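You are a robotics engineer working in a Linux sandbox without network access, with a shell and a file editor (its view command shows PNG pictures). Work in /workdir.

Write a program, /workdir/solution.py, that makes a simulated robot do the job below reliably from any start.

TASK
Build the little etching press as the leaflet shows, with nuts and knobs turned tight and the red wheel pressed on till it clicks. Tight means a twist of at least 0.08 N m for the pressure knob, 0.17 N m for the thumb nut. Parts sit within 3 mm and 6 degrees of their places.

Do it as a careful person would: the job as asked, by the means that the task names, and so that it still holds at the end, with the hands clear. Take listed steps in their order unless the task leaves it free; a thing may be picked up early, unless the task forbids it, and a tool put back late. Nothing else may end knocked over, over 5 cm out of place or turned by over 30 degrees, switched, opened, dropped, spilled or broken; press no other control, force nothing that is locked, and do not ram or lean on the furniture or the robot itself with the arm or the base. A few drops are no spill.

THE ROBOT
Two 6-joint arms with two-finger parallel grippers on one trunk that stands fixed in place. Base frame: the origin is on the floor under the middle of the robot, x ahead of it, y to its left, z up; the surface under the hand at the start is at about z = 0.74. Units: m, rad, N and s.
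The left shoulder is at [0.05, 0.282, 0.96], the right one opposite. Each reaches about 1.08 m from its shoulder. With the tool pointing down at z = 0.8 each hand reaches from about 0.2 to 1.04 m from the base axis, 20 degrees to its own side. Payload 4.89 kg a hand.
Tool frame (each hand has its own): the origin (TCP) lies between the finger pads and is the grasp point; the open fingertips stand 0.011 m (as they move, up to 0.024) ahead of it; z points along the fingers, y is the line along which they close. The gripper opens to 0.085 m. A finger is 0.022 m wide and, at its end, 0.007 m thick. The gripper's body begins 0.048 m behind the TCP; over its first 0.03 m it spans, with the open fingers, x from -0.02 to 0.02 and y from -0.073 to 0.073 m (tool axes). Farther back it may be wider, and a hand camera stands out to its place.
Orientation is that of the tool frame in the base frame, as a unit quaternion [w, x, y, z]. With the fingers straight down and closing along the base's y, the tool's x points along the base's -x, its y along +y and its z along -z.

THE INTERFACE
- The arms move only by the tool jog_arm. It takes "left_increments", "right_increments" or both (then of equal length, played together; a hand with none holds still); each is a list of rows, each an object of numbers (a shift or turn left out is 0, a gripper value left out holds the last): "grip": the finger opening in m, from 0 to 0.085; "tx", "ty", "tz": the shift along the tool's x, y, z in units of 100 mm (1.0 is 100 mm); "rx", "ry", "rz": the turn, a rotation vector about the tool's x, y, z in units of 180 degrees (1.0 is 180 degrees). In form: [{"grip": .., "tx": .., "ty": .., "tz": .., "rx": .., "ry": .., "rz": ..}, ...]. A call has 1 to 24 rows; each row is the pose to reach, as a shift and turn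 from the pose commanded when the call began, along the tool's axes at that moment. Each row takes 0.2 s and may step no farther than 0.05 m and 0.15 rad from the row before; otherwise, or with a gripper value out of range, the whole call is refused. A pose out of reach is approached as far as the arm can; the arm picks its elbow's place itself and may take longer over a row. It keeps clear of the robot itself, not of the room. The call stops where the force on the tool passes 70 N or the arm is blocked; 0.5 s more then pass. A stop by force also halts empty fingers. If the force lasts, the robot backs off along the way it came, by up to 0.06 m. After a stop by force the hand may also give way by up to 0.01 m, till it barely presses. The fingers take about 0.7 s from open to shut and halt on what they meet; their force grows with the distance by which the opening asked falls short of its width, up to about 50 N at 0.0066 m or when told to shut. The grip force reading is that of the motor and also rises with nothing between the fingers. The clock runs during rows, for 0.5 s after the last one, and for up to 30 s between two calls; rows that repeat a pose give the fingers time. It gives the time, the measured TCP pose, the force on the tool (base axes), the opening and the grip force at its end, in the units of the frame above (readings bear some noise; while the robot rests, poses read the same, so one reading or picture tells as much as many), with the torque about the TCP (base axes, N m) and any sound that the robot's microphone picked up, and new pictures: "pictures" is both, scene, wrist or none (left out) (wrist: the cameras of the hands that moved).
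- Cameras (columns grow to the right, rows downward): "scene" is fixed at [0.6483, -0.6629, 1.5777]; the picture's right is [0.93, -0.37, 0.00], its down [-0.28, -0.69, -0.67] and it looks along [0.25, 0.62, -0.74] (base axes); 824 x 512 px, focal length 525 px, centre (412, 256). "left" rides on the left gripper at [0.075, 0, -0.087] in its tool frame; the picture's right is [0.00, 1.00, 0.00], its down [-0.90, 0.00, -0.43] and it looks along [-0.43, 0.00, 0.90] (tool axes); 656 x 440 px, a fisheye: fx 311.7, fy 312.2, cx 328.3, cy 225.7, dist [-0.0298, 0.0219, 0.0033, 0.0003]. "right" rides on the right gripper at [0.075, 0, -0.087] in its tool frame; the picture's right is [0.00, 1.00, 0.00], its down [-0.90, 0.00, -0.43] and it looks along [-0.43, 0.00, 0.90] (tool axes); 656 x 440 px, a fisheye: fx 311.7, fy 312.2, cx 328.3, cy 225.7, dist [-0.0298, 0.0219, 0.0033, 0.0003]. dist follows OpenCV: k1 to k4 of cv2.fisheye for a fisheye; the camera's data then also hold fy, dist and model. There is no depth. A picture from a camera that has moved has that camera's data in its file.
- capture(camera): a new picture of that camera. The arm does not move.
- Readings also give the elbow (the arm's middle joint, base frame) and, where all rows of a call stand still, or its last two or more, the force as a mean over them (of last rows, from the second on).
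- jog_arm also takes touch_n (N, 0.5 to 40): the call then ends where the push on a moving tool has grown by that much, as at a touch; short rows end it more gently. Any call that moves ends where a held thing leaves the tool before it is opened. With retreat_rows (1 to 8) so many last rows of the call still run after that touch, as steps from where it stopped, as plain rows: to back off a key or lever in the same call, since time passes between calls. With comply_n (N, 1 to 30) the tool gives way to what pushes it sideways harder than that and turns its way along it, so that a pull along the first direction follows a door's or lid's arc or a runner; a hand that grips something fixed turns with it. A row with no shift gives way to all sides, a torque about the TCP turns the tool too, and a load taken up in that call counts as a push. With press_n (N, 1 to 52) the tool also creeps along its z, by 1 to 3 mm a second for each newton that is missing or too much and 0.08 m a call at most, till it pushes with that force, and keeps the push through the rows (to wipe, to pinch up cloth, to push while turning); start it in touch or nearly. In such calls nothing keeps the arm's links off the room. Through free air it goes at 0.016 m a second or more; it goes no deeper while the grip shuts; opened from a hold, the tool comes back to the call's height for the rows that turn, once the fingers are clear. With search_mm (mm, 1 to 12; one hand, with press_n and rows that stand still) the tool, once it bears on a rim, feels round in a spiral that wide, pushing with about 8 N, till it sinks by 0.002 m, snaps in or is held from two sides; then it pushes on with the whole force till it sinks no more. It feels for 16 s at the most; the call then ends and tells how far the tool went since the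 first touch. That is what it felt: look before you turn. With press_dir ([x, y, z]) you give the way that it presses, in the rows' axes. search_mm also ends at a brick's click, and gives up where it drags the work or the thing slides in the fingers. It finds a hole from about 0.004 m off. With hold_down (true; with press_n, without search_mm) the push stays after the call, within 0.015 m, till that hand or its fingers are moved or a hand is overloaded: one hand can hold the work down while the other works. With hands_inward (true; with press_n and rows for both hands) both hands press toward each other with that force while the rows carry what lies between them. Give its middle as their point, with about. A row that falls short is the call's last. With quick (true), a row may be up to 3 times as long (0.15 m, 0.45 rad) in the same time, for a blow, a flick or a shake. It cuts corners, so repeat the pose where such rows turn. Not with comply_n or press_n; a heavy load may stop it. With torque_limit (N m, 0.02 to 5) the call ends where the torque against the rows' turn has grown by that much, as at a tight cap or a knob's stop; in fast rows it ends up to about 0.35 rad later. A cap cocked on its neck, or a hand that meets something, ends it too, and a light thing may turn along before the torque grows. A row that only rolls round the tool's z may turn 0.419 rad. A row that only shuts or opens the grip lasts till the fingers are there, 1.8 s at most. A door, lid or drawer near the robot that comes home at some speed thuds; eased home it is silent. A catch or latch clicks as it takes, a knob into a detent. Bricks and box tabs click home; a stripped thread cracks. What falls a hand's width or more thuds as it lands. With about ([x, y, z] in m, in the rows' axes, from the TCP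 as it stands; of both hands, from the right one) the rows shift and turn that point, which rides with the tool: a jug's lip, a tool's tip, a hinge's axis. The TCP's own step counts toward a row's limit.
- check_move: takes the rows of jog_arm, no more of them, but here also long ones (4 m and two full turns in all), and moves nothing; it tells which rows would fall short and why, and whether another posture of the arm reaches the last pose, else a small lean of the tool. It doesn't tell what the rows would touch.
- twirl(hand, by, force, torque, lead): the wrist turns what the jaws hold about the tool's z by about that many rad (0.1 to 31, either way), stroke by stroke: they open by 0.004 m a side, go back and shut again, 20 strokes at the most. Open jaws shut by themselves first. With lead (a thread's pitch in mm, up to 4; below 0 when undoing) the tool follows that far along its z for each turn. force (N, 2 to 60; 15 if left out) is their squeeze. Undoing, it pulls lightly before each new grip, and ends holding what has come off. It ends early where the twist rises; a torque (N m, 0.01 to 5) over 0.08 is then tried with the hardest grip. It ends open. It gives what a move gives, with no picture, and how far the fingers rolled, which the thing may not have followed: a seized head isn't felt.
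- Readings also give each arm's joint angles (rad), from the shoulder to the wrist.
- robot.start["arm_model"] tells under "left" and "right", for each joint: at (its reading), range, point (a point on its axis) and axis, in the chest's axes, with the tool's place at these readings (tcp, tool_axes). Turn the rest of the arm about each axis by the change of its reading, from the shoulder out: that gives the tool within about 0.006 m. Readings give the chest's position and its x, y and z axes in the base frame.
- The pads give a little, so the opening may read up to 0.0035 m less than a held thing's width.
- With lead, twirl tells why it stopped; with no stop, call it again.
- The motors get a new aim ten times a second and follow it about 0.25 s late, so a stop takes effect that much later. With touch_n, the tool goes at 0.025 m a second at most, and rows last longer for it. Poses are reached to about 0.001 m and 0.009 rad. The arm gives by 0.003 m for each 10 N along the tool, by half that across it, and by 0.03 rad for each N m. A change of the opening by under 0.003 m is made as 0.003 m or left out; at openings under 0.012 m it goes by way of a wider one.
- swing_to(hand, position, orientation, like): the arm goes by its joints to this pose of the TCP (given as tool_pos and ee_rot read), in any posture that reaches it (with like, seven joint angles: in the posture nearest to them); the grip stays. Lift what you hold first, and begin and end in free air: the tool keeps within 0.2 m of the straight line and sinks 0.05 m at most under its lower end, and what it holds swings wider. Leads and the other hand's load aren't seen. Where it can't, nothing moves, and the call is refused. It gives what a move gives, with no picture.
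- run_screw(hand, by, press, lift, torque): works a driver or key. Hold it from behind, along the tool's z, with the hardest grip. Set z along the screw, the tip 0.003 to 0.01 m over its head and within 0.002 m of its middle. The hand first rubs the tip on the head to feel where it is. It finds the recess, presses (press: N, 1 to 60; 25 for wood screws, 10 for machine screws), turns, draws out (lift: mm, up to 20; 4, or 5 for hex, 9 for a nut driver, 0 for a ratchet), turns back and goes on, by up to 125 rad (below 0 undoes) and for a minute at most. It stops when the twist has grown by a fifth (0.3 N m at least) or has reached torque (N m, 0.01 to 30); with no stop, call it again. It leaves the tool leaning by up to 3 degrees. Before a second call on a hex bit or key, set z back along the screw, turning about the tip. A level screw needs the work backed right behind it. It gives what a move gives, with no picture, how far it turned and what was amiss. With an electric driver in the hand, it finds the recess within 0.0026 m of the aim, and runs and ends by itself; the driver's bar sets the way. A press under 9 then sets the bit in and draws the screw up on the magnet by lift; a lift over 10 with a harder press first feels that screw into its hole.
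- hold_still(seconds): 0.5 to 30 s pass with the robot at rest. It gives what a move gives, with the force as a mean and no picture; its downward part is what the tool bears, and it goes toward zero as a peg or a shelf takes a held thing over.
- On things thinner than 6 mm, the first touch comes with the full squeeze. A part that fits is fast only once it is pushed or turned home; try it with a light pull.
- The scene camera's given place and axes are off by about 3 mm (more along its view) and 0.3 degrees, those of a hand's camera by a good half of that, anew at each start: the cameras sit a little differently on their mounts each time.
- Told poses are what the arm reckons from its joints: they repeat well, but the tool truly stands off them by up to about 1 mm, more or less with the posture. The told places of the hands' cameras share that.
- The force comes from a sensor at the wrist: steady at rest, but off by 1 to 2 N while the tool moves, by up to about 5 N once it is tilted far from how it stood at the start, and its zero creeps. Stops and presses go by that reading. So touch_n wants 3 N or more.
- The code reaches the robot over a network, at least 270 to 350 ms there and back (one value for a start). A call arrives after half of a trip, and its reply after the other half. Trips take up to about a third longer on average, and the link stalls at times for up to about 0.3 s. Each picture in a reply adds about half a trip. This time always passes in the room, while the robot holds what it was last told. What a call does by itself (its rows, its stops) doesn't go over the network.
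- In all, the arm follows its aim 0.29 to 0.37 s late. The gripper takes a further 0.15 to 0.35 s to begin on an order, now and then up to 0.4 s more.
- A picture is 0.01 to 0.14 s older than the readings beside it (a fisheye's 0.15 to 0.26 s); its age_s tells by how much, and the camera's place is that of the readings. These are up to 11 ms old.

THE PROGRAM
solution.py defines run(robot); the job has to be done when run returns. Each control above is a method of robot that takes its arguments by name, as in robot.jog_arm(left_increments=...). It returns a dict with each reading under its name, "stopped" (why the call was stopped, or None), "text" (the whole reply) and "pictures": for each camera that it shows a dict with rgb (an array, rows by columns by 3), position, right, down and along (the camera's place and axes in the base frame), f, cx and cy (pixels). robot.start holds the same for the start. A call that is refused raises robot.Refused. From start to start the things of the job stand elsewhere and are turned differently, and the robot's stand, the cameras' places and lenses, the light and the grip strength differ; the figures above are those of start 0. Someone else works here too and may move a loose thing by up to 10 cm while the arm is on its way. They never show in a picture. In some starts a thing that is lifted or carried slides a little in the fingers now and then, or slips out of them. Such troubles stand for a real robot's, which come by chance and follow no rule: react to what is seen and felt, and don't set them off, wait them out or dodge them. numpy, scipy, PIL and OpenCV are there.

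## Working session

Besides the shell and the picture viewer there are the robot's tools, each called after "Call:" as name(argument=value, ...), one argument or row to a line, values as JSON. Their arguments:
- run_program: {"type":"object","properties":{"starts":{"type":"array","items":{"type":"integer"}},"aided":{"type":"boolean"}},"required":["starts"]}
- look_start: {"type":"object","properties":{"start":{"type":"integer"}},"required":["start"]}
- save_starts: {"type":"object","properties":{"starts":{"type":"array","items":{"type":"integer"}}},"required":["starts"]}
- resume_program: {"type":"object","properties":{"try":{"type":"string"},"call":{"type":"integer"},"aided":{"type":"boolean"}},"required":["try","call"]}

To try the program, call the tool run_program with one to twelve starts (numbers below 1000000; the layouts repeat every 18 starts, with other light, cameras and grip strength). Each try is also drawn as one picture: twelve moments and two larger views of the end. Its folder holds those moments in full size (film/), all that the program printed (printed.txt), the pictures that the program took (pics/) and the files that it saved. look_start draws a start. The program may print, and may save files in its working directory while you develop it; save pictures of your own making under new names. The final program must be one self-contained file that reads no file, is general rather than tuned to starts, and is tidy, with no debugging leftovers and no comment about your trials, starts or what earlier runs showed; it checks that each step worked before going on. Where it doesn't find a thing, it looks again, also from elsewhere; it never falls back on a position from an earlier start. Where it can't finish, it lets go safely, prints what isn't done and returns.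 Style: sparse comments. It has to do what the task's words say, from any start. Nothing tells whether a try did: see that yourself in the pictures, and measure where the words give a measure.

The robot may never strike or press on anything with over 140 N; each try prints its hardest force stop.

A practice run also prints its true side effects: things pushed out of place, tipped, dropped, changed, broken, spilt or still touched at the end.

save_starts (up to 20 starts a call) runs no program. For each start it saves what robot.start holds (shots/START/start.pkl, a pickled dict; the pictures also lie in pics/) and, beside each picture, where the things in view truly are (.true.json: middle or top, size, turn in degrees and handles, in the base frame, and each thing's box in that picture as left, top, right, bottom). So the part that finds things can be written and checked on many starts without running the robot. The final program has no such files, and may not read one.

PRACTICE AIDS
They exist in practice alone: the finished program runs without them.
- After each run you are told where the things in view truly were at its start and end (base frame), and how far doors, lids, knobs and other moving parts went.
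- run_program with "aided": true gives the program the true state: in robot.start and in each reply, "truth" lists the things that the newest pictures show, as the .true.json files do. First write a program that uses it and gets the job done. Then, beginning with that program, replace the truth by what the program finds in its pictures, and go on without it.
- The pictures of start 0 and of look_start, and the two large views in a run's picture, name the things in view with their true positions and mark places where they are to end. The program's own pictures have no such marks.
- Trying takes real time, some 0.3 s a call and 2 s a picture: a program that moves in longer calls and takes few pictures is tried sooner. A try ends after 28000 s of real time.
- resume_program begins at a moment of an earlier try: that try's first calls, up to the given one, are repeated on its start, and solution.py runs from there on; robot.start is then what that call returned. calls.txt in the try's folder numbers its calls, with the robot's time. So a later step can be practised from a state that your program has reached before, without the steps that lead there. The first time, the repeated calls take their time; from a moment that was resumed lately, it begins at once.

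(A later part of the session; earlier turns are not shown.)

```bash
cd /workdir; cat src/c_parts.py src/d_arm.py
```

```text
# ---------------------------------------------------------------- the hand

HALF_OUTLINE = np.array([
    [(-11, 42.7, -21), (-11, 42.7, 6)], [(-7, 42.6, 10.8), (7, 42.6, 10.8)], [(10, 44.3, 8.9), (10, 48.3, 9)],
    [(11, 49, 7), (11, 49.1, 2)], [(11, 44.5, -26.5), (11, 49, -26.6)], [(11, 8.2, -49.1), (11, 14.7, -49.1)],
    [(11, 1.3, -50.8), (11, 6.4, -49.5)], [(19.5, 29.4, -49.5), (19.5, 20.9, -59.4)]]) * MM
OPEN_HAND = Wire(np.vstack([HALF_OUTLINE, HALF_OUTLINE * [1, -1, 1]]))


def mount_error(views):
    """Where the open fingers seem to stand, in views that are given in the tool's frame."""
    freedom = twist((X, Y, Z), (X, Y, Z), 1.5, 0.17)
    starts = [pose(np.array(p) * MM) for p in itertools.product((-2, 2), repeat=3)]
    found = [fit(views[:2], OPEN_HAND, T, freedom, reaches=(12, 6, 3), step=1.5 * MM) for T in starts]
    best = max(found, key=lambda f: f[1])[0]
    return fit(views, OPEN_HAND, pose(best[:3, 3]), freedom, reaches=(3, 3, 2), step=0.5 * MM)


def tip_of(width):
    """How far the fingertips stand ahead of the TCP at this opening."""
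    return (np.sqrt(57.5 ** 2 - (width / MM / 2 - 5.7) ** 2) - 33) * MM


def link(a, b, half_x, thickness):
    a, b = np.r_[0, a] * MM, np.r_[0, b] * MM
    half = np.array([half_x * MM, thickness / 2 * MM, np.linalg.norm(b - a) / 2])
    return False, align(Z, unit(b - a)), (a + b) / 2, half, "hand"


@functools.lru_cache(maxsize=None)
def hand_model(width_mm):
    """The hand at this opening, with points on the fingertips and on the rest."""
    h, t = width_mm / 2, tip_of(width_mm * MM) / MM
    tips, rest = [], [box(20, 42, (-90, -48), "hand"), rod(Z, (-245, -92), 39, "hand"),
                      box((-55, -30), 20, (-120, -80), "hand"), box((64, 100), 16, (-113, -80), "hand"),
                      box((36, 72), 9, (-122, -97), "hand")]
    for s in (-1, 1):
        elbow = (s * (63 + h * 0.12), -62 - h * 0.5)
        tips += [box(11, sorted((s * h, s * (h + 7.5))), (t - 37.5, t), "hand"),
                 box(11, sorted((s * h, s * (h + 13))), (t - 38, t - 6), "hand")]
        rest += [link((s * (h + 4), t - 45), (s * (h + 31), t - 47), 13.5, 14),
                 link((s * (h + 27), t - 45), elbow, 13.5, 12), link(elbow, (s * 35, -80), 10, 16),
                 link((s * (h + 9), t - 50), (s * 13, -77), 19.5, 12)]
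    return Shape(tips + rest), Shape(tips).skin(5.5 * MM), Shape(rest).skin(16 * MM)


def hand_at(width):
    return hand_model(int(round(width / MM)))


# ---------------------------------------------------------------- the kit
# All in the axes of the finished press: x along the rollers, away from the wheel; y along the bed; z up.

PAIRS = list(itertools.product((-1, 1), repeat=2))
STUD_TOP = 146 * MM
RACK_TOP, BOARD_TOP, TABLE_TOP = -4.3 * MM, -12 * MM, -21 * MM

BASE = Shape([box(57, 100, (-10, 0), "blue")]
             + [box(29.3, sorted((k * 78, k * 92)), (0, 50), "blue") for k in (-1, 1)]
             + [box(sorted((j * 29.3, j * 35.7)), sorted((k * 78, k * 92)), (0, 55.5), "blue") for j, k in PAIRS]
             + [rod(Z, (0, 146), 2.8, "steel", (j * 45, k * 40, 0)) for j, k in PAIRS])
HOLDER = Shape([box((-170, -140), (-370, -270), (-12, 8), "rack")]
               + [rod(Z, (7.5, 8.1), 4.8, "dark", (-155, y, 0)) for y in (-350, -290)])
BOARD = Shape([box((-205, 145), 400, (-21, -12), "wood")])
RACKS = Shape([box((45, 95), (y - 18, y + 18), (-12, -7), "rack") for y in (-171, -241)]
              + [box((105 + k * 10.7 - 3, 105 + k * 10.7 + 3), (y - 40, y + 40), (-12, -2), "rack")
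                 for y in (200, 335) for k in (-1, 1)]
              + [box((81 + k * 11 - 3, 81 + k * 11 + 3), (-355, -307), (-12, 0), "rack") for k in (-1, 1)])
RESTS = Shape(box((x - 20, x + 20), (270 + k * y - 6, 270 + k * y + 6), (-12, -4), "rack")
              for x, y in ((-152, 50), (-67, 50), (22, 70)) for k in (-1, 1))
TABLE = Shape([box((-265, 500), 900, (-50, -21), "table")])
KEEP_OUT = Shape([(False, turn(Y, 25), np.array([0.262, -0.25, 0.105]), np.array([0.05, 0.3, 0.2]), "air"),
                  box(250, (450, 900), (-19, 60), "air")])
FURNITURE = TABLE + BOARD + HOLDER + RACKS + RESTS


def patch(x, y, z):
    """Points, in mm, where the finger pads may bear."""
    axes = [np.linspace(*span(s), int(np.ptp(span(s)) / 1.5) + 1) for s in (x, y, z)]
    return np.stack(np.meshgrid(*axes), -1).reshape(-1, 3)


class Hold:
    """A way to close the fingers on a part: along which axis, how wide, and around which points."""

    def __init__(self, axis, width, anchors, bearing, depths, asides=(0,), cost=0.0):
        self.axis, self.width, self.cost = axis, width * MM, cost
        self.anchors, self.bearing = np.array(anchors, float) * MM, bearing * MM
        self.offsets = [(d * MM, u * MM) for d in depths for u in asides]


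class Kind:
    """A kind of part: its shape, the ways to hold it, the sides that may lie up, and its symmetry."""

    def __init__(self, name, solids, middle, holds, ups=(Z,), axis=None, flips=True, racked=False):
        self.name, self.shape, self.holds, self.ups, self.racked = name, Shape(solids), holds, ups, racked
        self.middle = np.array(middle, float) * MM
        self.skin = self.shape.skin(4 * MM)
        self.size = np.ptp(self.skin, axis=0).max()
        self.core = Shape((r, R, c, h - 2 * MM, look) for r, R, c, h, look in solids if h.min() > 2 * MM).skin(6 * MM)
        spins = [turn(axis, a) for a in range(0, 360, 15)] if axis is not None else [np.eye(3)]
        self.alike = np.array([pose(R=F @ S) for F in ([np.eye(3), turn(Z, 180)] if flips else [np.eye(3)])
                               for S in spins])


def slab(name, length, width, height, look, places):
    hold = Hold(X, width, [(0, k * y, height) for y in places for k in (-1, 1)], patch(0, length / 2, (0, height)),
                (1, 2.2, 3.6) if height < 6 else (5, 7, 10))
    return Kind(name, [box(width / 2, length / 2, (0, height), look)], (0, 0, height / 2), [hold], racked=True)


ROLLER = [rod(X, 33, 16, "steel"), rod(X, 37, 9, "steel"), rod(X, 54, 6.5, "steel")]
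ROLLER_HOLD = Hold(Y, 32, [(x, 0, 0) for x in (-18, -12, -6, 0, 6, 12, 18)], patch(33, 0, 1.5), (5, 8))
FRAME_LEGS = np.vstack([patch(0, (-52, -8), (60, 119)), patch(0, (8, 52), (60, 119))])
CORNERS = (-6, 0, 6)

FRAME = Kind("side frame",
             [box(7, 7.4, (0, 26), "blue")] + [box(7, sorted((k * 7.4, k * 52)), (0, 119), "blue") for k in (-1, 1)]
             + [rod(Z, (118.5, 119.1), 3.3, "dark", (0, k * 40, 0)) for k in (-1, 1)],
             (0, 0, 57), [Hold(X, 14, [(0, y, 119) for y in (-22, -10, 0, 10, 22)], FRAME_LEGS, (22, 30))], (Z, X))
DRIVE_ROLLER = Kind("drive roller", ROLLER + [rod(X, (-72, -54), 4.8, "brass")], (0, 0, 0), [ROLLER_HOLD],
                    axis=X, flips=False)
TOP_ROLLER = Kind("top roller", ROLLER, (0, 0, 0), [ROLLER_HOLD], axis=X)
BED = slab("press bed", 210, 56, 8, "brown", (62, 63.5, 65, 105))
GREY_FELT = slab("grey felt", 160, 52, 5, "grey", (70, 73, 76))
CREAM_FELT = slab("cream felt", 160, 52, 5, "cream", (70, 73, 76))
BLOCK = Kind("bearing block",
             [box(7.8, 6.8, (0, 22), "brass"), rod(Z, (21.5, 22.1), 4, "slate")]
             + [box(sorted((k * 7.8, k * 10.5)), 13, (4, 22), "brass") for k in (-1, 1)], (0, 0, 12),
             [Hold(X, 21, [(0, 0, 13)], patch(0, 13, (4, 22)), (-3, -1, 1, 4, 7), CORNERS),
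              Hold(Y, 26, [(0, 0, 13)], np.vstack([patch((k * 9, k * 9), 0, (4, 22)) for k in (-1, 1)]),
                   (-1, 1, 4, 7), (-4, 0, 4), 1.0)], (Z, X, Y, -Z))
BAR = Kind("bridge bar",
           [box(9, 52, (0, 12), "steel"), rod(Z, (11.5, 12.05), 8, "brass"), rod(Z, (11.5, 12.1), 4, "dark")]
           + [rod(Z, (11.5, 12.1), 3.7, "dark", (0, k * 40, 0)) for k in (-1, 1)], (0, 0, 6),
           [Hold(X, 18, [(0, y, 6) for y in (-54, -40, -20, 0, 20, 40, 54)], patch(0, 52, (0, 12)), (-1, 1.5, 4), CORNERS)],
           (Z, X, -Z))
NUT = Kind("thumb nut",
           [rod(Z, (4, 13), 12.4, "brass"), rod(Z, (0, 4), 7, "brass"), rod(Z, (12.5, 13.1), 2.9, "dark"),
            rod(Z, (-0.1, 0.5), 2.9, "dark")], (0, 0, 8),
           [Hold(X, 24.4, [(0, 0, 8.5)], patch(0, 1.5, (4, 13)), (2, 3.5, 5, 6.7, 9), CORNERS)], (Z, X, -Z), Z, False)
KNOB = Kind("pressure knob",
            [rod(Z, (34, 46), 13.3, "black"), rod(Z, (18, 34), 6, "steel"), rod(Z, (0, 18), 3.7, "steel")], (0, 0, 30),
            [Hold(X, 26.6, [(0, 0, 40)], patch(0, 1.5, (34, 46)), (2, 4, 6, 9), CORNERS)],
            (Z, X + 0.29 * Z, -Z), Z, False)
WHEEL = Kind("red wheel", [rod(X, 7, 26.9, "red"), rod(X, (-8.5, 0), 9, "brass")], (0, 0, 0),
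             [Hold(Y, 54, [(0, 0, 0)], patch(7, 0, 1.5), (5, 8, 11), CORNERS)], (Z, -X, X), X, False)


# ---------------------------------------------------------------- the arms

class Trouble(Exception):
    """A step did not work out."""


class Mistaken(Trouble):
    """A part was found to lie otherwise than planned for."""


UPPER_ARM, FOREARM, SIDEWAYS, WRIST, HAND_LENGTH = 0.425, 0.392, 0.134, 0.1, 0.242
JOINTS = [0, 1, 3, 4, 5, 6]
WIDE_OPEN = 0.085


class Arm:
    def __init__(self, robot, name):
        self.robot, self.name, self.side = robot, name, 1 if name == "right" else -1
        model = robot.start["arm_model"][name]
        self.root = np.array(model["point"][0]) + robot.start["chest position"]
        self.limits = np.array(model["range"])[JOINTS] + [0.1, -0.1]
        self.limits[2, 0], self.limits[4] = 0.3, (0.5, np.pi - 0.5)
        self.clicked = False
        self.read(robot.start)
        self.mount = inverse(self.T) @ View(robot.start["pictures"][name]).T
        self.aim, self.opening, self.part = self.T, WIDE_OPEN, None

    def read(self, reply):
        self.reply = reply
        self.clicked |= any(sound in str(reply.get("heard")) for sound in ("snap", "click"))
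        value = lambda key: np.array(reply[f"{self.name}_{key}"], float)
        self.T = pose(value("tool_pos"), Rotation.from_quat(np.roll(value("ee_rot"), -1)).as_matrix())
        self.force, self.torque = value("wrist_force"), value("wrist_torque")
        self.width, self.q = float(value("width")), value("joint angles")[JOINTS]
        return reply

    def joints_for(self, T):
        """Joint angles with the elbow up for one or many poses; NaN where out of reach."""
        x, z = T[..., :3, 0], T[..., :3, 2]
        w = T[..., :3, 3] - HAND_LENGTH * z - self.root
        with np.errstate(invalid="ignore"):
            heading = np.arctan2(w[..., 1], w[..., 0]) - self.side * np.arcsin(SIDEWAYS / np.hypot(w[..., 0], w[..., 1]))
            u = np.stack([np.cos(heading), np.sin(heading), 0 * heading], -1)
            v = np.cross(Z, u)
            n = unit(np.cross(z, v))
            out, up = dot(w - WRIST * n, u), (w - WRIST * n)[..., 2]
            elbow = np.arccos((out ** 2 + up ** 2 - UPPER_ARM ** 2 - FOREARM ** 2) / (2 * UPPER_ARM * FOREARM))
            lift = np.arctan2(out, up) - np.arctan2(FOREARM * np.sin(elbow), UPPER_ARM + FOREARM * np.cos(elbow))
            q = np.stack([self.side * heading, lift, elbow, lift + elbow + np.arctan2(n[..., 2], dot(n, u)),
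                          np.arccos(self.side * dot(z, v)),
                          self.side * np.arctan2(dot(np.cross(x, n), z), -dot(x, n))], -1)
            q[~((q > self.limits[:, 0]) & (q < self.limits[:, 1])).all(-1)] = np.nan
        return q

    def links_at(self, q):
        """The tool's pose at these joint angles, and points along the forearm and wrist."""
        u = turn(Z, np.degrees(self.side * q[0])) @ X
        v, fore, dip = np.cross(Z, u), q[1] + q[2], q[1] + q[2] - q[3]
        elbow = self.root + UPPER_ARM * (np.sin(q[1]) * u + np.cos(q[1]) * Z)
        end = elbow + FOREARM * (np.sin(fore) * u + np.cos(fore) * Z)
        n = np.cos(dip) * u - np.sin(dip) * Z
        z = self.side * v * np.cos(q[4]) + np.cross(v, n) * np.sin(q[4])
        x = spin(z * self.side * q[5]) @ -n
        bend = end + self.side * SIDEWAYS * v
        T = pose(bend + WRIST * n + HAND_LENGTH * z, np.array([x, np.cross(z, x), z]).T)
        return T, np.array([(elbow + end) / 2, end, (end + bend) / 2, bend])

    def reaches(self, T):
        return not np.isnan(self.joints_for(T)[0])

    def drawn_in(self, T):
        """The nearest pose toward the shoulder that the arm reaches."""
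        inward = unit((self.root - T[:3, 3]) * [1, 1, 0])
        return next((P for P in (shifted(T, inward * d) for d in np.arange(0, 0.2, 0.005)) if self.reaches(P)), None)

    def row(self, T):
        step = inverse(self.aim) @ T
        values = np.r_[step[:3, 3] * 10, rotvec(step[:3, :3]) / np.pi]
        return dict(zip(("tx", "ty", "tz", "rx", "ry", "rz"), map(float, values)))

    def follow(self, path, opening=None, look=False, closing=None, **options):
        """Plays poses as rows. Gives the reason if the robot stopped early."""
        while path:
            now, path = path[:24], path[24:]
            rows = [self.row(T) for T in now]
            if opening is not None:
                self.opening = rows[0]["grip"] = float(np.clip(opening, 0, WIDE_OPEN))
            if closing is not None and not path:
                self.opening = rows[-1]["grip"] = float(closing)
            if look and not path:
                options["pictures"] = "wrist"
            try:
                self.read(self.robot.jog_arm(**{f"{self.name}_increments": rows}, **options))
            except self.robot.Refused as refusal:
                raise Trouble(f"a move was refused: {refusal}") from refusal
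            far, wide = gap(now[-1], self.T)
            if self.reply["stopped"] or "press_n" in options or far > 6 * MM or wide > 0.04:
                self.aim = self.T
            else:
                self.aim = now[-1] if options.keys() - {"pictures"} else between(now[-1], self.T, 0.25)
            if self.reply["stopped"]:
                return self.reply["stopped"]
        return None

    def line(self, T, step=0.04, start=None):
        start = self.aim if start is None else start
        far, wide = gap(start, T)
        count = int(max(far / step, wide / 0.13)) + 1
        return [between(start, T, (k + 1) / count) for k in range(count)]

    def move(self, T, step=0.04, **options):
        return self.follow(self.line(T, step), **options)

    def grip(self, opening, **options):
        return self.follow([self.aim], opening, **options)

    def press(self, way, force, rows=2, **options):
        """Creeps along a direction till the hand pushes with this force."""
        direction = [float(v) for v in unit(way) @ self.aim[:3, :3]]
        return self.follow([self.aim] * rows, press_n=force, press_dir=direction, **options)

    def view(self):
        """The newest picture of this hand's camera, taken now if the last reply has none."""
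        picture = self.reply.get("pictures", {}).get(self.name)
        view = View(picture or self.robot.capture(camera=self.name)["pictures"][self.name])
        view.camera, view.tool, view.T = self.name, self.T, self.T @ self.mount
        view.hand = hand_at(self.width)[0].at(self.T)
        return view

    def calibrate(self, views):
        """Corrects the camera's mount by where the open fingers show in these views, and the views with it."""
        error, support = mount_error([view.moved(inverse(view.tool)) for view in views])
        if support > 0.5:
            self.mount = inverse(error) @ self.mount
        for view in views:
            view.T = view.tool @ self.mount
        return views
```

```bash
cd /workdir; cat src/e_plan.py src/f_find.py
```

```text
# ---------------------------------------------------------------- planning

DOWN = np.diag([-1.0, 1.0, -1.0])
LEANS = sorted({s * a for a in (0, 8, 15, 22, 30, 38, 45, 52, 60, 75, 90, 105, 120, 135, 150, 165, 180)
                for s in (-1, 1)} - {-180})
HOVER = 0.04


class Part:
    def __init__(self, kind, T):
        self.kind, self.T, self.way, self.built, self.doubted = kind, T, Z * HOVER, False, False
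        self.grip = self.planned = self.width = self.origin = None

    @property
    def middle(self):
        return apply(self.T, self.kind.middle)

    @property
    def shape(self):
        return self.kind.shape.at(self.T)


class Room:
    """Everything that a hand has to keep clear of."""

    def __init__(self, shape):
        self.shape = shape
        small = Shape(s for s in shape.solids if s[4] not in ("air", "table", "wood") and s[3].min() > 0.6 * MM)
        self.points = small.edges(np.array([0.0, 0.0, 1.0]), 6 * MM)[0]

    def clearance(self, T, opening, load=None):
        """Free space around the hand at this pose, and around the points that it carries."""
        hand, tips, rest = hand_at(opening)
        centre = apply(T, [0, 0, -0.05])
        close = self.points[np.linalg.norm(self.points - centre, axis=1) < 0.16]
        free = min(0.05, self.shape.near(T[:3, 3], 0.11).distance(apply(T, tips)).min(),
                   self.shape.near(centre, 0.17).distance(apply(T, rest)).min() - 1.5 * MM)
        if len(close):
            free = min(free, hand.distance(apply(inverse(T), close)).min())
        if load is not None:
            free = min(free, self.shape.near(T[:3, 3], 0.25).distance(apply(T, load)).min())
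        return free

    def admits(self, arm, T):
        """Whether the forearm and wrist keep clear with the hand at this pose."""
        return self.shape.distance(arm.links_at(arm.joints_for(T))[1]).min() > 0.1

    def along(self, path, opening, load, needs):
        """Whether each pose of a path has the free space it needs."""
        spare, last = -1.0, path[0]
        for T, need in zip(path, needs):
            far, wide = gap(last, T)
            spare, last = spare - far - 0.17 * wide, T
            if spare < need:
                spare = self.clearance(T, opening, load)
                if spare < need:
                    return False
        return True


def joint_path(arm, start, goal, step):
    qa, qb = arm.joints_for(start), arm.joints_for(goal)
    qa = arm.q if np.isnan(qa[0]) else qa
    coarse = [arm.links_at(qa + (qb - qa) * s)[0] for s in np.linspace(0, 1, 9)]
    size = np.array([gap(a, b) for a, b in zip(coarse, coarse[1:])]).max(0) * 8
    count = int(max(size[0] / step, size[1] / (step * 3.2))) + 1
    return [arm.links_at(qa + (qb - qa) * k / count)[0] for k in range(1, count)] + [goal]


EXITS = [0 * Z] + [Z * rise for rise in (0.03, 0.07, 0.12, 0.17, 0.23, 0.29)] + [
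    way * rise for way in (Z - 0.5 * X, Z - 1.5 * X, Z - 0.5 * Y, Z + 0.5 * Y) for rise in (0.04, 0.1, 0.2)]


def route(arm, room, goal, opening, step):
    """Poses that lead clear of everything to the goal: out, across and in."""
    load = None if arm.part is None else apply(inverse(arm.part.grip), arm.part.kind.shape.skin(9 * MM))
    ends = [(T[:3, 3], room.clearance(T, opening, load) - MM) for T in (arm.aim, goal)]

    def free(path, slope):
        needs = [min(0.012, *(c + slope * np.linalg.norm(T[:3, 3] - p) for p, c in ends)) for T in path]
        return room.along(path, opening, load, needs)

    @functools.lru_cache(maxsize=None)
    def outside(end, k, slope):
        foot = (arm.aim, goal)[end]
        top = arm.drawn_in(shifted(foot, EXITS[k])) if k else foot
        return top if top is not None and (not k or free(arm.line(top, 0.01, foot), slope)) else None

    pairs = sorted(itertools.product(range(len(EXITS)), repeat=2), key=lambda ks: sum(np.abs(EXITS[k]).sum() for k in ks))
    for slope, (j, k) in itertools.product((0.2, 0.02), pairs):
        first, last = outside(0, j, slope), outside(1, k, slope)
        if first is not None and last is not None and free(joint_path(arm, first, last, 0.012), slope):
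            out = arm.line(first, step) + [first] if j else []
            into = [last] + arm.line(goal, step, last) if k else []
            return out + joint_path(arm, first, last, step) + into
    raise Trouble("no free way for the arm")


@functools.lru_cache(maxsize=None)
def grips_of(kind):
    """Poses of the hand in the part's frame, their widths, and how poorly they hold."""
    found = []
    for hold in kind.holds:
        tip = tip_of(hold.width)
        rest = hand_at(hold.width)[2]
        for anchor, lean, (depth, aside) in itertools.product(hold.anchors, LEANS, hold.offsets):
            z = turn(hold.axis, lean) @ -Z
            x = np.cross(hold.axis, z)
            G = pose(anchor - z * (tip - depth) - x * aside, np.array([x, hold.axis, z]).T)
            on = apply(inverse(G), hold.bearing)[:, ::2]
            on = on[(np.abs(on[:, 0]) < 11 * MM) & (on[:, 1] < tip) & (on[:, 1] > tip - 37 * MM)]
            if len(on) < 6:
                continue
            spread = np.linalg.norm(on.std(0)) / MM
            lever = np.linalg.norm(on.mean(0) - apply(inverse(G), kind.middle)[::2]) / MM
            off_pad = np.abs(on[:, 0].mean()) / MM
            cost = hold.cost + (5 + lever / 8) / spread + off_pad / 12 + 8 / len(on)
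            if spread > 1.5 and kind.shape.distance(apply(G, rest)).min() > 3 * MM:
                found += [(G, hold.width, cost), (G @ pose(R=turn(Z, 180)), hold.width, cost)]
    return tuple(np.array(a) for a in zip(*found))


def strain(arm, hands, *ways):
    """How awkward these poses of the hand are, there and shifted along each way; infinite if out of reach."""
    lean = np.degrees(np.arccos(np.clip(-hands[..., 2, 2], -1, 1)))
    cost = np.where(lean < 77, (lean / 45) ** 2 + 6 * hands[..., 2, 1] ** 2, np.inf)
    for way in (0 * Z,) + ways:
        moved = hands.copy()
        moved[..., :3, 3] += way
        q = arm.joints_for(moved)
        cost = cost + 4 * np.maximum(0.6 - q[..., 2], 0) + 0.04 * q[..., 5] ** 2 + np.maximum(np.abs(q[..., 5]) - 2.5, 0)
    return np.where(np.isnan(cost), np.inf, cost)


class Stop:
    """Where a part is taken or left: its possible poses there, and the straight way in from free space."""

    def __init__(self, poses, way, spare, margin=1.0 * MM):
        self.poses, self.way, self.spare, self.margin = np.array(poses), way, spare, margin

    def costs(self, arm, room, grips, widths):
        hands = self.poses[None] @ grips[:, None]
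        cost = strain(arm, hands, self.way)
        ok = np.nonzero(np.isfinite(cost))
        if len(ok[0]):
            w = widths[ok[0]][:, None]
            corners = np.array([(x * 11 * MM, y, 1) for x, y in PAIRS]) * np.stack(
                [np.ones_like(w), w / 2 + 5 * MM, tip_of(w)], -1)
            points = corners @ hands[ok][:, :3, :3].swapaxes(1, 2) + hands[ok][:, None, :3, 3]
            near = room.shape.near(points.mean((0, 1)), np.ptp(points, axis=(0, 1)).max())
            free = np.concatenate([near.distance(p) for p in np.array_split(points.reshape(-1, 3), len(w) // 900 + 1)])
            free = free.reshape(-1, 4).min(1)
            cost[ok] += np.where(free > self.margin, np.maximum(0, 1.5 - free / 0.002), np.inf)
        return hands, cost

    def way_for(self, hand):
        """The way in, bent into the plane of the fingers so that they pass the part."""
        return self.way - hand[:3, 1] * (hand[:3, 1] @ self.way)

    def opening(self, room, hand, width):
        """The widest opening with which the hand gets in and out here, or None."""
        way = self.way_for(hand)
        path = [shifted(hand, way * s) for s in np.linspace(0, 1, int(np.linalg.norm(way) / 0.008) + 2)]
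        needs = [self.margin] * len(path)
        if room.along(path, width, None, needs):
            return next((width + s for s in self.spare if room.along(path, width + s, None, needs)), None)
        return None


Visit = collections.namedtuple("Visit", "T way opening")
Plan = collections.namedtuple("Plan", "cost arm grip width visits")


def plan_grip(arms, room, choices, stops):
    """The best arm and grip that suit all the stops, or None."""
    grips, widths, base = choices
    tables = [[stop.costs(arm, room, grips, widths) for stop in stops] for arm in arms]
    totals = np.array([base + sum(cost.min(1) for _, cost in table) for table in tables])
    checked = {}
    for _ in range(5000):
        a, g = np.unravel_index(totals.argmin(), totals.shape)
        if not np.isfinite(totals[a, g]):
            break
        visits = []
        for s, (stop, (hands, cost)) in enumerate(zip(stops, tables[a])):
            k = cost[g].argmin()
            hand, way = hands[g, k], stop.way_for(hands[g, k])
            key = (s, np.round(hand, 5).tobytes())
            if key not in checked:
                checked[key] = stop.opening(room, hand, widths[g])
            if checked[key] is None or not room.admits(arms[a], hand) or not arms[a].reaches(shifted(hand, way)):
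                cost[g, k] = np.inf
                totals[a, g] = base[g] + sum(c[g].min() for _, c in tables[a])
                break
            visits.append(Visit(stop.poses[k], way, checked[key]))
        else:
            return Plan(totals[a, g], arms[a], grips[g], widths[g], visits)
    return None


# ---------------------------------------------------------------- finding things

PLATE_HEIGHT = 0.761


def blueness(rgb):
    return (rgb[..., 2] - rgb[..., 0]) / (rgb[..., 2] + rgb[..., 0] + 20)


def spot_press(views):
    """The pose of the blue base plate, from where the views see blue at its height; None if they don't."""
    cell = 3 * MM
    ground = np.stack(np.meshgrid(np.arange(0.5, 1.15, cell), np.arange(-0.5, 0.5, cell), [PLATE_HEIGHT],
                                  indexing="ij"), -1)[:, :, 0]
    seen, blue = 0, 0
    for view in views:
        uv = view.project(ground)
        shown, shade = view.shows(uv), blueness(view.colours(uv))
        seen, blue = seen + shown, blue + (shown & (shade > np.median(shade[shown]) + 0.18))
    mask = ((seen > 1) & (blue > 0.7 * seen)).astype(np.uint8)
    for operation, size in ((cv2.MORPH_CLOSE, 3), (cv2.MORPH_OPEN, 7)):
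        mask = cv2.morphologyEx(mask, operation, np.ones((size, size), np.uint8))
    labels = cv2.connectedComponents(mask)[1]
    points = ground[(labels == np.bincount(labels.ravel(), (blue * mask).ravel()).argmax()) & (mask > 0)]
    if len(points) * cell ** 2 < 0.012:
        return None
    yaw = min(range(-45, 46), key=lambda a: np.ptp(points @ turn(Z, a), axis=0)[:2].prod())
    local = points @ turn(Z, yaw)
    T = pose(turn(Z, yaw) @ (local.min(0) + local.max(0)) / 2, turn(Z, yaw))
    starts = [shifted(T, np.array([x, y, 0]) * MM) for x in (-16, -8, 0, 8) for y in (-10, 0, 10)]
    views = sorted(views, key=lambda view: np.linalg.norm(view.eye - T[:3, 3] + 0.1 * X))
    freedom = twist((X, Y), (Z,), 6, 2)
    T = max((fit(views[:4], BASE, S, freedom, reaches=(8, 6, 3), step=8 * MM) for S in starts), key=lambda f: f[1])[0]
    return fit(views[:10], BASE, T, np.vstack([twist((X, Y), (Z,), 1, 0.3), twist((Z,), (), 0.3)]), None, (4, 3), 4 * MM)[0]


# Brightness, warmth and greenness beside the board's wood, and how much each varies.
TINTS = {"grey": ((-0.38, -0.29, -0.05), (0.25, 0.07, 0.04)), "steel": ((-0.1, -0.28, -0.04), (0.6, 0.12, 0.05)),
         "cream": ((0.18, -0.12, 0.0), (0.25, 0.06, 0.03)), "brass": ((-0.35, 0.62, 0.19), (0.7, 0.33, 0.09)),
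         "blue": ((-0.6, -0.8, -0.01), (0.5, 0.25, 0.08)), "brown": ((-0.95, 0.1, -0.1), (0.35, 0.16, 0.06)),
         "black": ((-1.3, -0.24, -0.05), (0.5, 0.2, 0.06)), "red": ((-1.0, 0.85, -0.4), (0.7, 0.35, 0.16)),
         "slate": ((-0.55, -0.1, -0.01), (0.5, 0.25, 0.08))}
TABLE_TINT = (0.17, -0.27, -0.04)
PIXEL, CELL, LEVEL, RIM = 1.3 * MM, 2 * MM, 3 * MM, 56


def tint(rgb):
    return np.log(rgb + 8) @ np.array([(1 / 3, 1, -0.5), (1 / 3, 0, 1), (1 / 3, -1, -0.5)], np.float32)


def likeness(tints, look):
    usual, spread = np.array(TINTS[look], np.float32)
    return 1 / (1 + (((tints - usual) / spread) ** 2).sum(-1) ** 2 / 4)


def wood_tint(view, B):
    """The tint that the board's wood has in this picture."""
    ground = patch((-260, 140), 560, 0)[::89] * MM
    floor = floor_under(ground)
    uv = view.project(apply(B, ground + np.outer(floor, Z)))
    tints = tint(view.colours(uv)) - np.outer(floor == TABLE_TOP, TABLE_TINT)
    return np.median(tints[view.shows(uv)], 0).astype(np.float32)


class Evidence:
    """How well the views agree, for each place and height over the bench, on a level edge or on a colour."""

    def __init__(self, views, B, known):
        self.xs, self.ys = np.arange(-0.27, 0.2, CELL), np.arange(-0.56, 0.56, CELL)
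        self.maps, self.layer = [], functools.lru_cache(100)(self.sum_up)
        for view in views:
            eye = apply(inverse(B), view.eye)
            axes = [np.arange(max(-0.39, 1.2 * (a[0] - e) - 0.02), min(0.39, 1.5 * (a[-1] - e) + 0.02), PIXEL, np.float32)
                    for a, e in zip((self.xs, self.ys), eye)]
            square = np.stack(np.meshgrid(*axes, np.float32([0]), indexing="ij"), -1)[:, :, 0]
            uv = np.vstack([view.project(apply(B, strip + eye * [1, 1, 0])) for strip in np.array_split(square, 8)])
            rgb, weight = view.colours(uv), view.shows(uv) * (1 + dot(square, square) / float(eye[2]) ** 2) ** -1.5
            rays = apply(inverse(B), known.outline(view, None, 1.5 * MM)[0]) - eye
            cells = np.rint((rays[:, :2] * eye[2] / -rays[:, 2:] - square[0, 0, :2]) / PIXEL).astype(int)
            fresh = np.ones(weight.shape, np.uint8)
            fresh[tuple(cells[((cells >= 0) & (cells < fresh.shape)).all(1)].T)] = 0
            fresh = cv2.erode(fresh, np.ones((3, 3), np.uint8))
            dx, dy = (cv2.Sobel(rgb, -1, k, 1 - k, scale=1 / 8) for k in (0, 1))
            xx, xy, yy = dot(dx, dx), dot(dx, dy), dot(dy, dy)
            power = [np.sqrt(np.abs(xx * s * s - 2 * xy * s * c + yy * c * c))
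                     for c, s, _ in np.float32([turn(Z, 22.5 * k)[:, 0] for k in range(8)])]
            clear = (np.maximum(power[k] - 1.5 * power[k - 4] - 1, 0) * fresh for k in range(8))
            tints = tint(rgb) - wood_tint(view, B)
            maps = {"seen": 1, **{k: cv2.blur(c / (c + 5), (2, 2)) for k, c in enumerate(clear)},
                    **{look: likeness(tints, look) for look in TINTS}}
            self.maps.append((eye, square[0, 0, :2].copy(),
                              {key: np.pad((m * weight * 255).astype(np.uint8), 1) for key, m in maps.items()}))

    def sum_up(self, key, level):
        total = np.zeros((len(self.xs), len(self.ys)), np.float32)
        for eye, corner, maps in self.maps:
            i, j = (np.rint(((a - e) * eye[2] / (eye[2] - level * LEVEL) - c) / PIXEL + 1.5).astype(int)
                    for a, e, c in zip((self.xs, self.ys), eye, corner))
            total += maps[key].take(i, 0, mode="clip").take(j, 1, mode="clip")
        return total if key == "seen" else np.pad(total / (self.layer("seen", level) + 100) * 255, RIM).astype(np.uint8)

    def match(self, points, keys):
        """The mean evidence at these points, for each shift of them over the bench."""
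        score = np.zeros((len(self.xs), len(self.ys)), np.uint16)
        for (i, j, level), key in zip(np.rint(points / [CELL, CELL, LEVEL] + [RIM, RIM, 0]).astype(int), keys):
            score += self.layer(key, level)[i:i + len(self.xs), j:j + len(self.ys)]
        return score * np.float32(1 / 255 / len(points))

    def guesses(self, kind, rest):
        """The likeliest poses, in the board's frame, of a kind that lies in this way."""
        T, yaws, points, tangents, spots, looks = rest
        ground = np.stack(np.meshgrid(self.xs, self.ys, [0], indexing="ij"), -1)[:, :, 0]
        inside = -Shape([box((-205, 145), 400, 900, "wood")]).distance(ground.reshape(-1, 3)).reshape(ground.shape[:2])
        racks = (RESTS.distance(ground.reshape(-1, 3)).reshape(inside.shape) < 0.07) & kind.racked
        reach, found = np.hypot(*points.T[:2]).max(), []
        floors = [(TABLE_TOP, (inside < 0) * (0.7 if reach > 0.04 else 1)), (BOARD_TOP, (inside > -5 * MM) & ~racks),
                  (RACK_TOP, racks) if kind.racked else (-16.5 * MM, ((inside < 6 * MM) & (inside > -reach)) * 0.85)]
        for height, allowed in floors:
            best, best_yaw = np.zeros((2,) + inside.shape, np.float32)
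            for yaw in yaws:
                S = pose(Z * height, turn(Z, yaw))
                ways = np.rint((np.degrees(np.arctan2(tangents[:, 1], tangents[:, 0])) + yaw) / 22.5).astype(int) % 8
                first, second = (self.match(apply(S, points[half]), ways[half]) for half in (slice(22), slice(22, 44)))
                score = np.sqrt(first * second) * (self.match(apply(S, spots), looks) + 0.1) ** 2
                best_yaw[score > best] = yaw
                best = np.maximum(best, score)
            best = (best * allowed).astype(np.float32)
            around = np.ones((int(reach / CELL / 4) * 2 + 3,) * 2, np.uint8)
            found += [(best[i, j], pose(ground[i, j] + Z * height, turn(Z, best_yaw[i, j])) @ T)
                      for i, j in np.argwhere((best == cv2.dilate(best, around)) & (best > 0.02))]
        return (T for _, T in sorted(found, key=lambda f: -f[0]))


@functools.lru_cache(maxsize=None)
def rests_of(kind):
    """Each way that a kind may lie: its pose, the turns that tell apart, and what shows from above."""
    found = []
    for up in kind.ups:
        R = align(unit(up), Z)
        T = pose(-(R @ kind.middle) * [1, 1, 0] - Z * (kind.skin @ R[2]).min(), R)
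        shape, eye = kind.shape.at(T), Z * 0.4
        points, tangents = shape.edges(eye, MM)
        level = shape.showing(eye, points, tangents) & (np.abs(tangents[:, 2]) < 0.8)
        halves = [np.nonzero(level & (np.abs(tangents[:, :2]).argmax(1) == k))[0] for k in (0, 1)]
        keep = np.concatenate([half[np.linspace(0, len(half) - 1, 22).astype(int)] for half in halves])
        rays = unit(np.random.default_rng(0).uniform(*np.percentile(points, (0, 100), 0), (200, 3)) - eye)
        depth, solid, _ = shape.cast(eye, rays)
        hit = np.nonzero((depth < 8) & np.isin(shape.look[solid], list(TINTS)))[0][:20]
        spots = eye + rays[hit] * depth[hit, None]
        sunk = spots * [1, 1, 0] + np.outer(spots[:, 2] * np.linspace(0.1, 1, len(hit)), Z)
        spots = np.where(shape.distance(sunk)[:, None] < -3 * MM, sunk, spots)
        same = [a for a in (15, 180, 360) if np.abs(kind.alike[:, :3, :3] - R.T @ turn(Z, a) @ R).max((1, 2)).min() < 0.01]
        step = np.degrees(3 * MM / np.hypot(*points.T[:2]).max())
        yaws = np.linspace(0, same[0], 1 if same[0] == 15 else int(same[0] / step / 2 + 1) * 2, endpoint=False)
        found.append((T, yaws, points[keep], tangents[keep], spots, shape.look[solid[hit]]))
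    return found


def best_views(views, point, count):
    """The nearest views of a point, all from the same camera."""
    shown = sorted((v for v in views if v.shows(v.project(point[None]))[0]), key=lambda v: np.linalg.norm(v.eye - point))
    return [view for view in shown if view.camera == shown[0].camera][:count]


def refit(views, kind, T, freedom, others, reaches=(8, 4, 3)):
    """Fits a part, turning it about its middle."""
    middle = pose(apply(T, kind.middle))
    step = np.clip(kind.size / 24, 1.2 * MM, 4 * MM)
    M, support = fit(views, kind.shape.at(inverse(middle) @ T), middle, freedom, others, reaches, step)
    return M @ inverse(middle) @ T, support


def judge(views, part, others, B):
    """How well the edges bear a part out, whether its colours do, and how much speaks for it in all."""
    shape, looks, tints = part.shape, [], []
    points = apply(part.T, part.kind.skin[::len(part.kind.skin) // 500 + 1]) * 0.85 + part.middle * 0.15
    for view in views:
        rays, uv = unit(points - view.eye), view.project(points)
        depth, solid, _ = shape.cast(view.eye, rays)
        seen = (depth < others.cast(view.eye, rays)[0]) & (depth < 8) & view.shows(uv)
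        looks.append(shape.look[solid[seen]])
        tints.append(tint(view.colours(uv)[seen]) - wood_tint(view, B))
    looks, tints = np.concatenate(looks), np.vstack(tints)
    shown = sorted((look for look in TINTS if (looks == look).sum() > 5), key=lambda look: -(looks == look).sum())
    colours = np.array([likeness(tints[looks == look], look).mean() for look in shown])
    found = measure(views, part.kind.shape, part.T, others, 3, 1.5 * MM)
    if not found or not len(colours):
        return 0.0, False, 0.0
    place, weight = edge_peaks(*found[:2])
    edges = (weight * np.exp(-place ** 2 / 2)).max(1)
    return edges.mean(), colours[0] > 0.48 and colours.min() > 0.17, (edges - 0.17).sum() / len(views) * (1 + (colours - 0.35).sum())


def floor_under(points):
    """The height of the board or the table under points in the board's frame."""
    return np.where(BOARD.distance(points * [1, 1, 0] + Z * BOARD_TOP) < 0.1 * MM, BOARD_TOP, TABLE_TOP)


def settle(views, part, others, B):
    """Fits a part that rests flat or, at the board's edge, may have tipped over it."""
    kind, T = part.kind, inverse(B) @ part.T
    skin, middle = apply(T, kind.skin), apply(T, kind.middle)
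    floor = floor_under(skin)
    flat = np.vstack([twist((X, Y), (Z,), 2.5, 4), twist((Z,), (), 0.2)])
    if floor.min() == floor.max() and abs(skin[:, 2].min() - floor[0]) < 2 * MM or kind.size > 0.11:
        part.T = refit(views, kind, part.T, flat, others)[0]
        return
    outward = -X if middle[0] < -0.17 else X if middle[0] > 0.12 else Y * np.sign(middle[1])
    tipped = twist((X, Y, Z), (X, Y, Z), 1.5, np.degrees(3 * MM / kind.size))
    fits = []
    for degrees in (0, 11, 22):
        S = turned(T, turn(np.cross(Z, outward), degrees), middle + Z * 0.005)
        skin = apply(S, kind.skin)
        S, support = refit(views[:4], kind, B @ shifted(S, Z * (floor_under(skin) - skin[:, 2]).max()), flat, others, (8, 4))
        fits += [(support + 0.03, S)] * (degrees == 0)
        if support > 0.2:
            fits.append(refit(views, kind, S, tipped, others, (6, 4, 3))[::-1])
    part.T = max(fits, key=lambda f: f[0])[1]


def best_rest(view, part, others, B):
    """Of all the ways in which a part can lie on its spot, the one that a close view bears out best."""
    middle = apply(inverse(B), part.middle[None])
    ground = middle[0] * [1, 1, 0] + Z * floor_under(middle)[0]
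    poses = [B @ pose(ground, turn(Z, yaw)) @ T for T, yaws, *_ in rests_of(part.kind)
             for yaw in np.arange(0, yaws[-1] + 1, 15 if part.kind.size < 0.06 else 6)]
    return max((refit([view], part.kind, T, twist((X, Y), (Z,), 3, 6), others, (12, 6, 3)) for T in poses),
               key=lambda f: f[1])


def clashes(part, shape):
    return shape.near(part.middle, part.kind.size).distance(apply(part.T, part.kind.core)).min() < -0.5 * MM


def find_parts(views, B, kinds, known):
    """Finds a part for each of these kinds beside what is known, the clearest first. B is the board's frame."""
    scenery, solid = known + FURNITURE.at(B), known + (RESTS + KEEP_OUT).at(B)
    evidence = Evidence(views, B, scenery)
    guesses = {kind: [(evidence.guesses(kind, rest), rest[1][-1] > 180) for rest in rests_of(kind)] for kind in set(kinds)}
    del evidence.layer, evidence
    missing, tried, found = list(kinds), [], []

    def weigh(part):
        best, others = best_views(views, part.middle, 6), scenery.near(part.middle, 0.2)
        if len(best) < 2:
            return 0.0
        settle(best, part, others, B)
        tried.append((*judge(best, part, others, B), part))
        return tried[-1][0]

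    for more, enough in ((1, 0.45), (2, 0.35), (4, 0.3), (6, 0.27), (8, 0.25)):
        for kind in dict.fromkeys(missing):
            for poses, sided in guesses[kind]:
                free = (part for part in (Part(kind, B @ T) for T in poses) if not clashes(part, solid))
                for part in itertools.islice(free, missing.count(kind) + more):
                    other_way = Part(kind, turned(part.T, turn(Z, 180), part.middle))
                    if weigh(part) > 0.22 and sided:
                        weigh(other_way)
        rivals = []
        for edges, coloured, _, part in sorted(tried, key=lambda t: -t[2]):
            if part.kind in missing and coloured and not any(clashes(part, shape) for shape in rivals + [solid]):
                rivals.append(part.shape)
                if edges > enough:
                    missing.remove(part.kind)
                    found.append(part)
                    solid += part.shape
                    note("found", part.kind.name, enough, edges, apply(inverse(B), part.middle) / MM, angle(part.T[:3, 2], Z))
    return found
```

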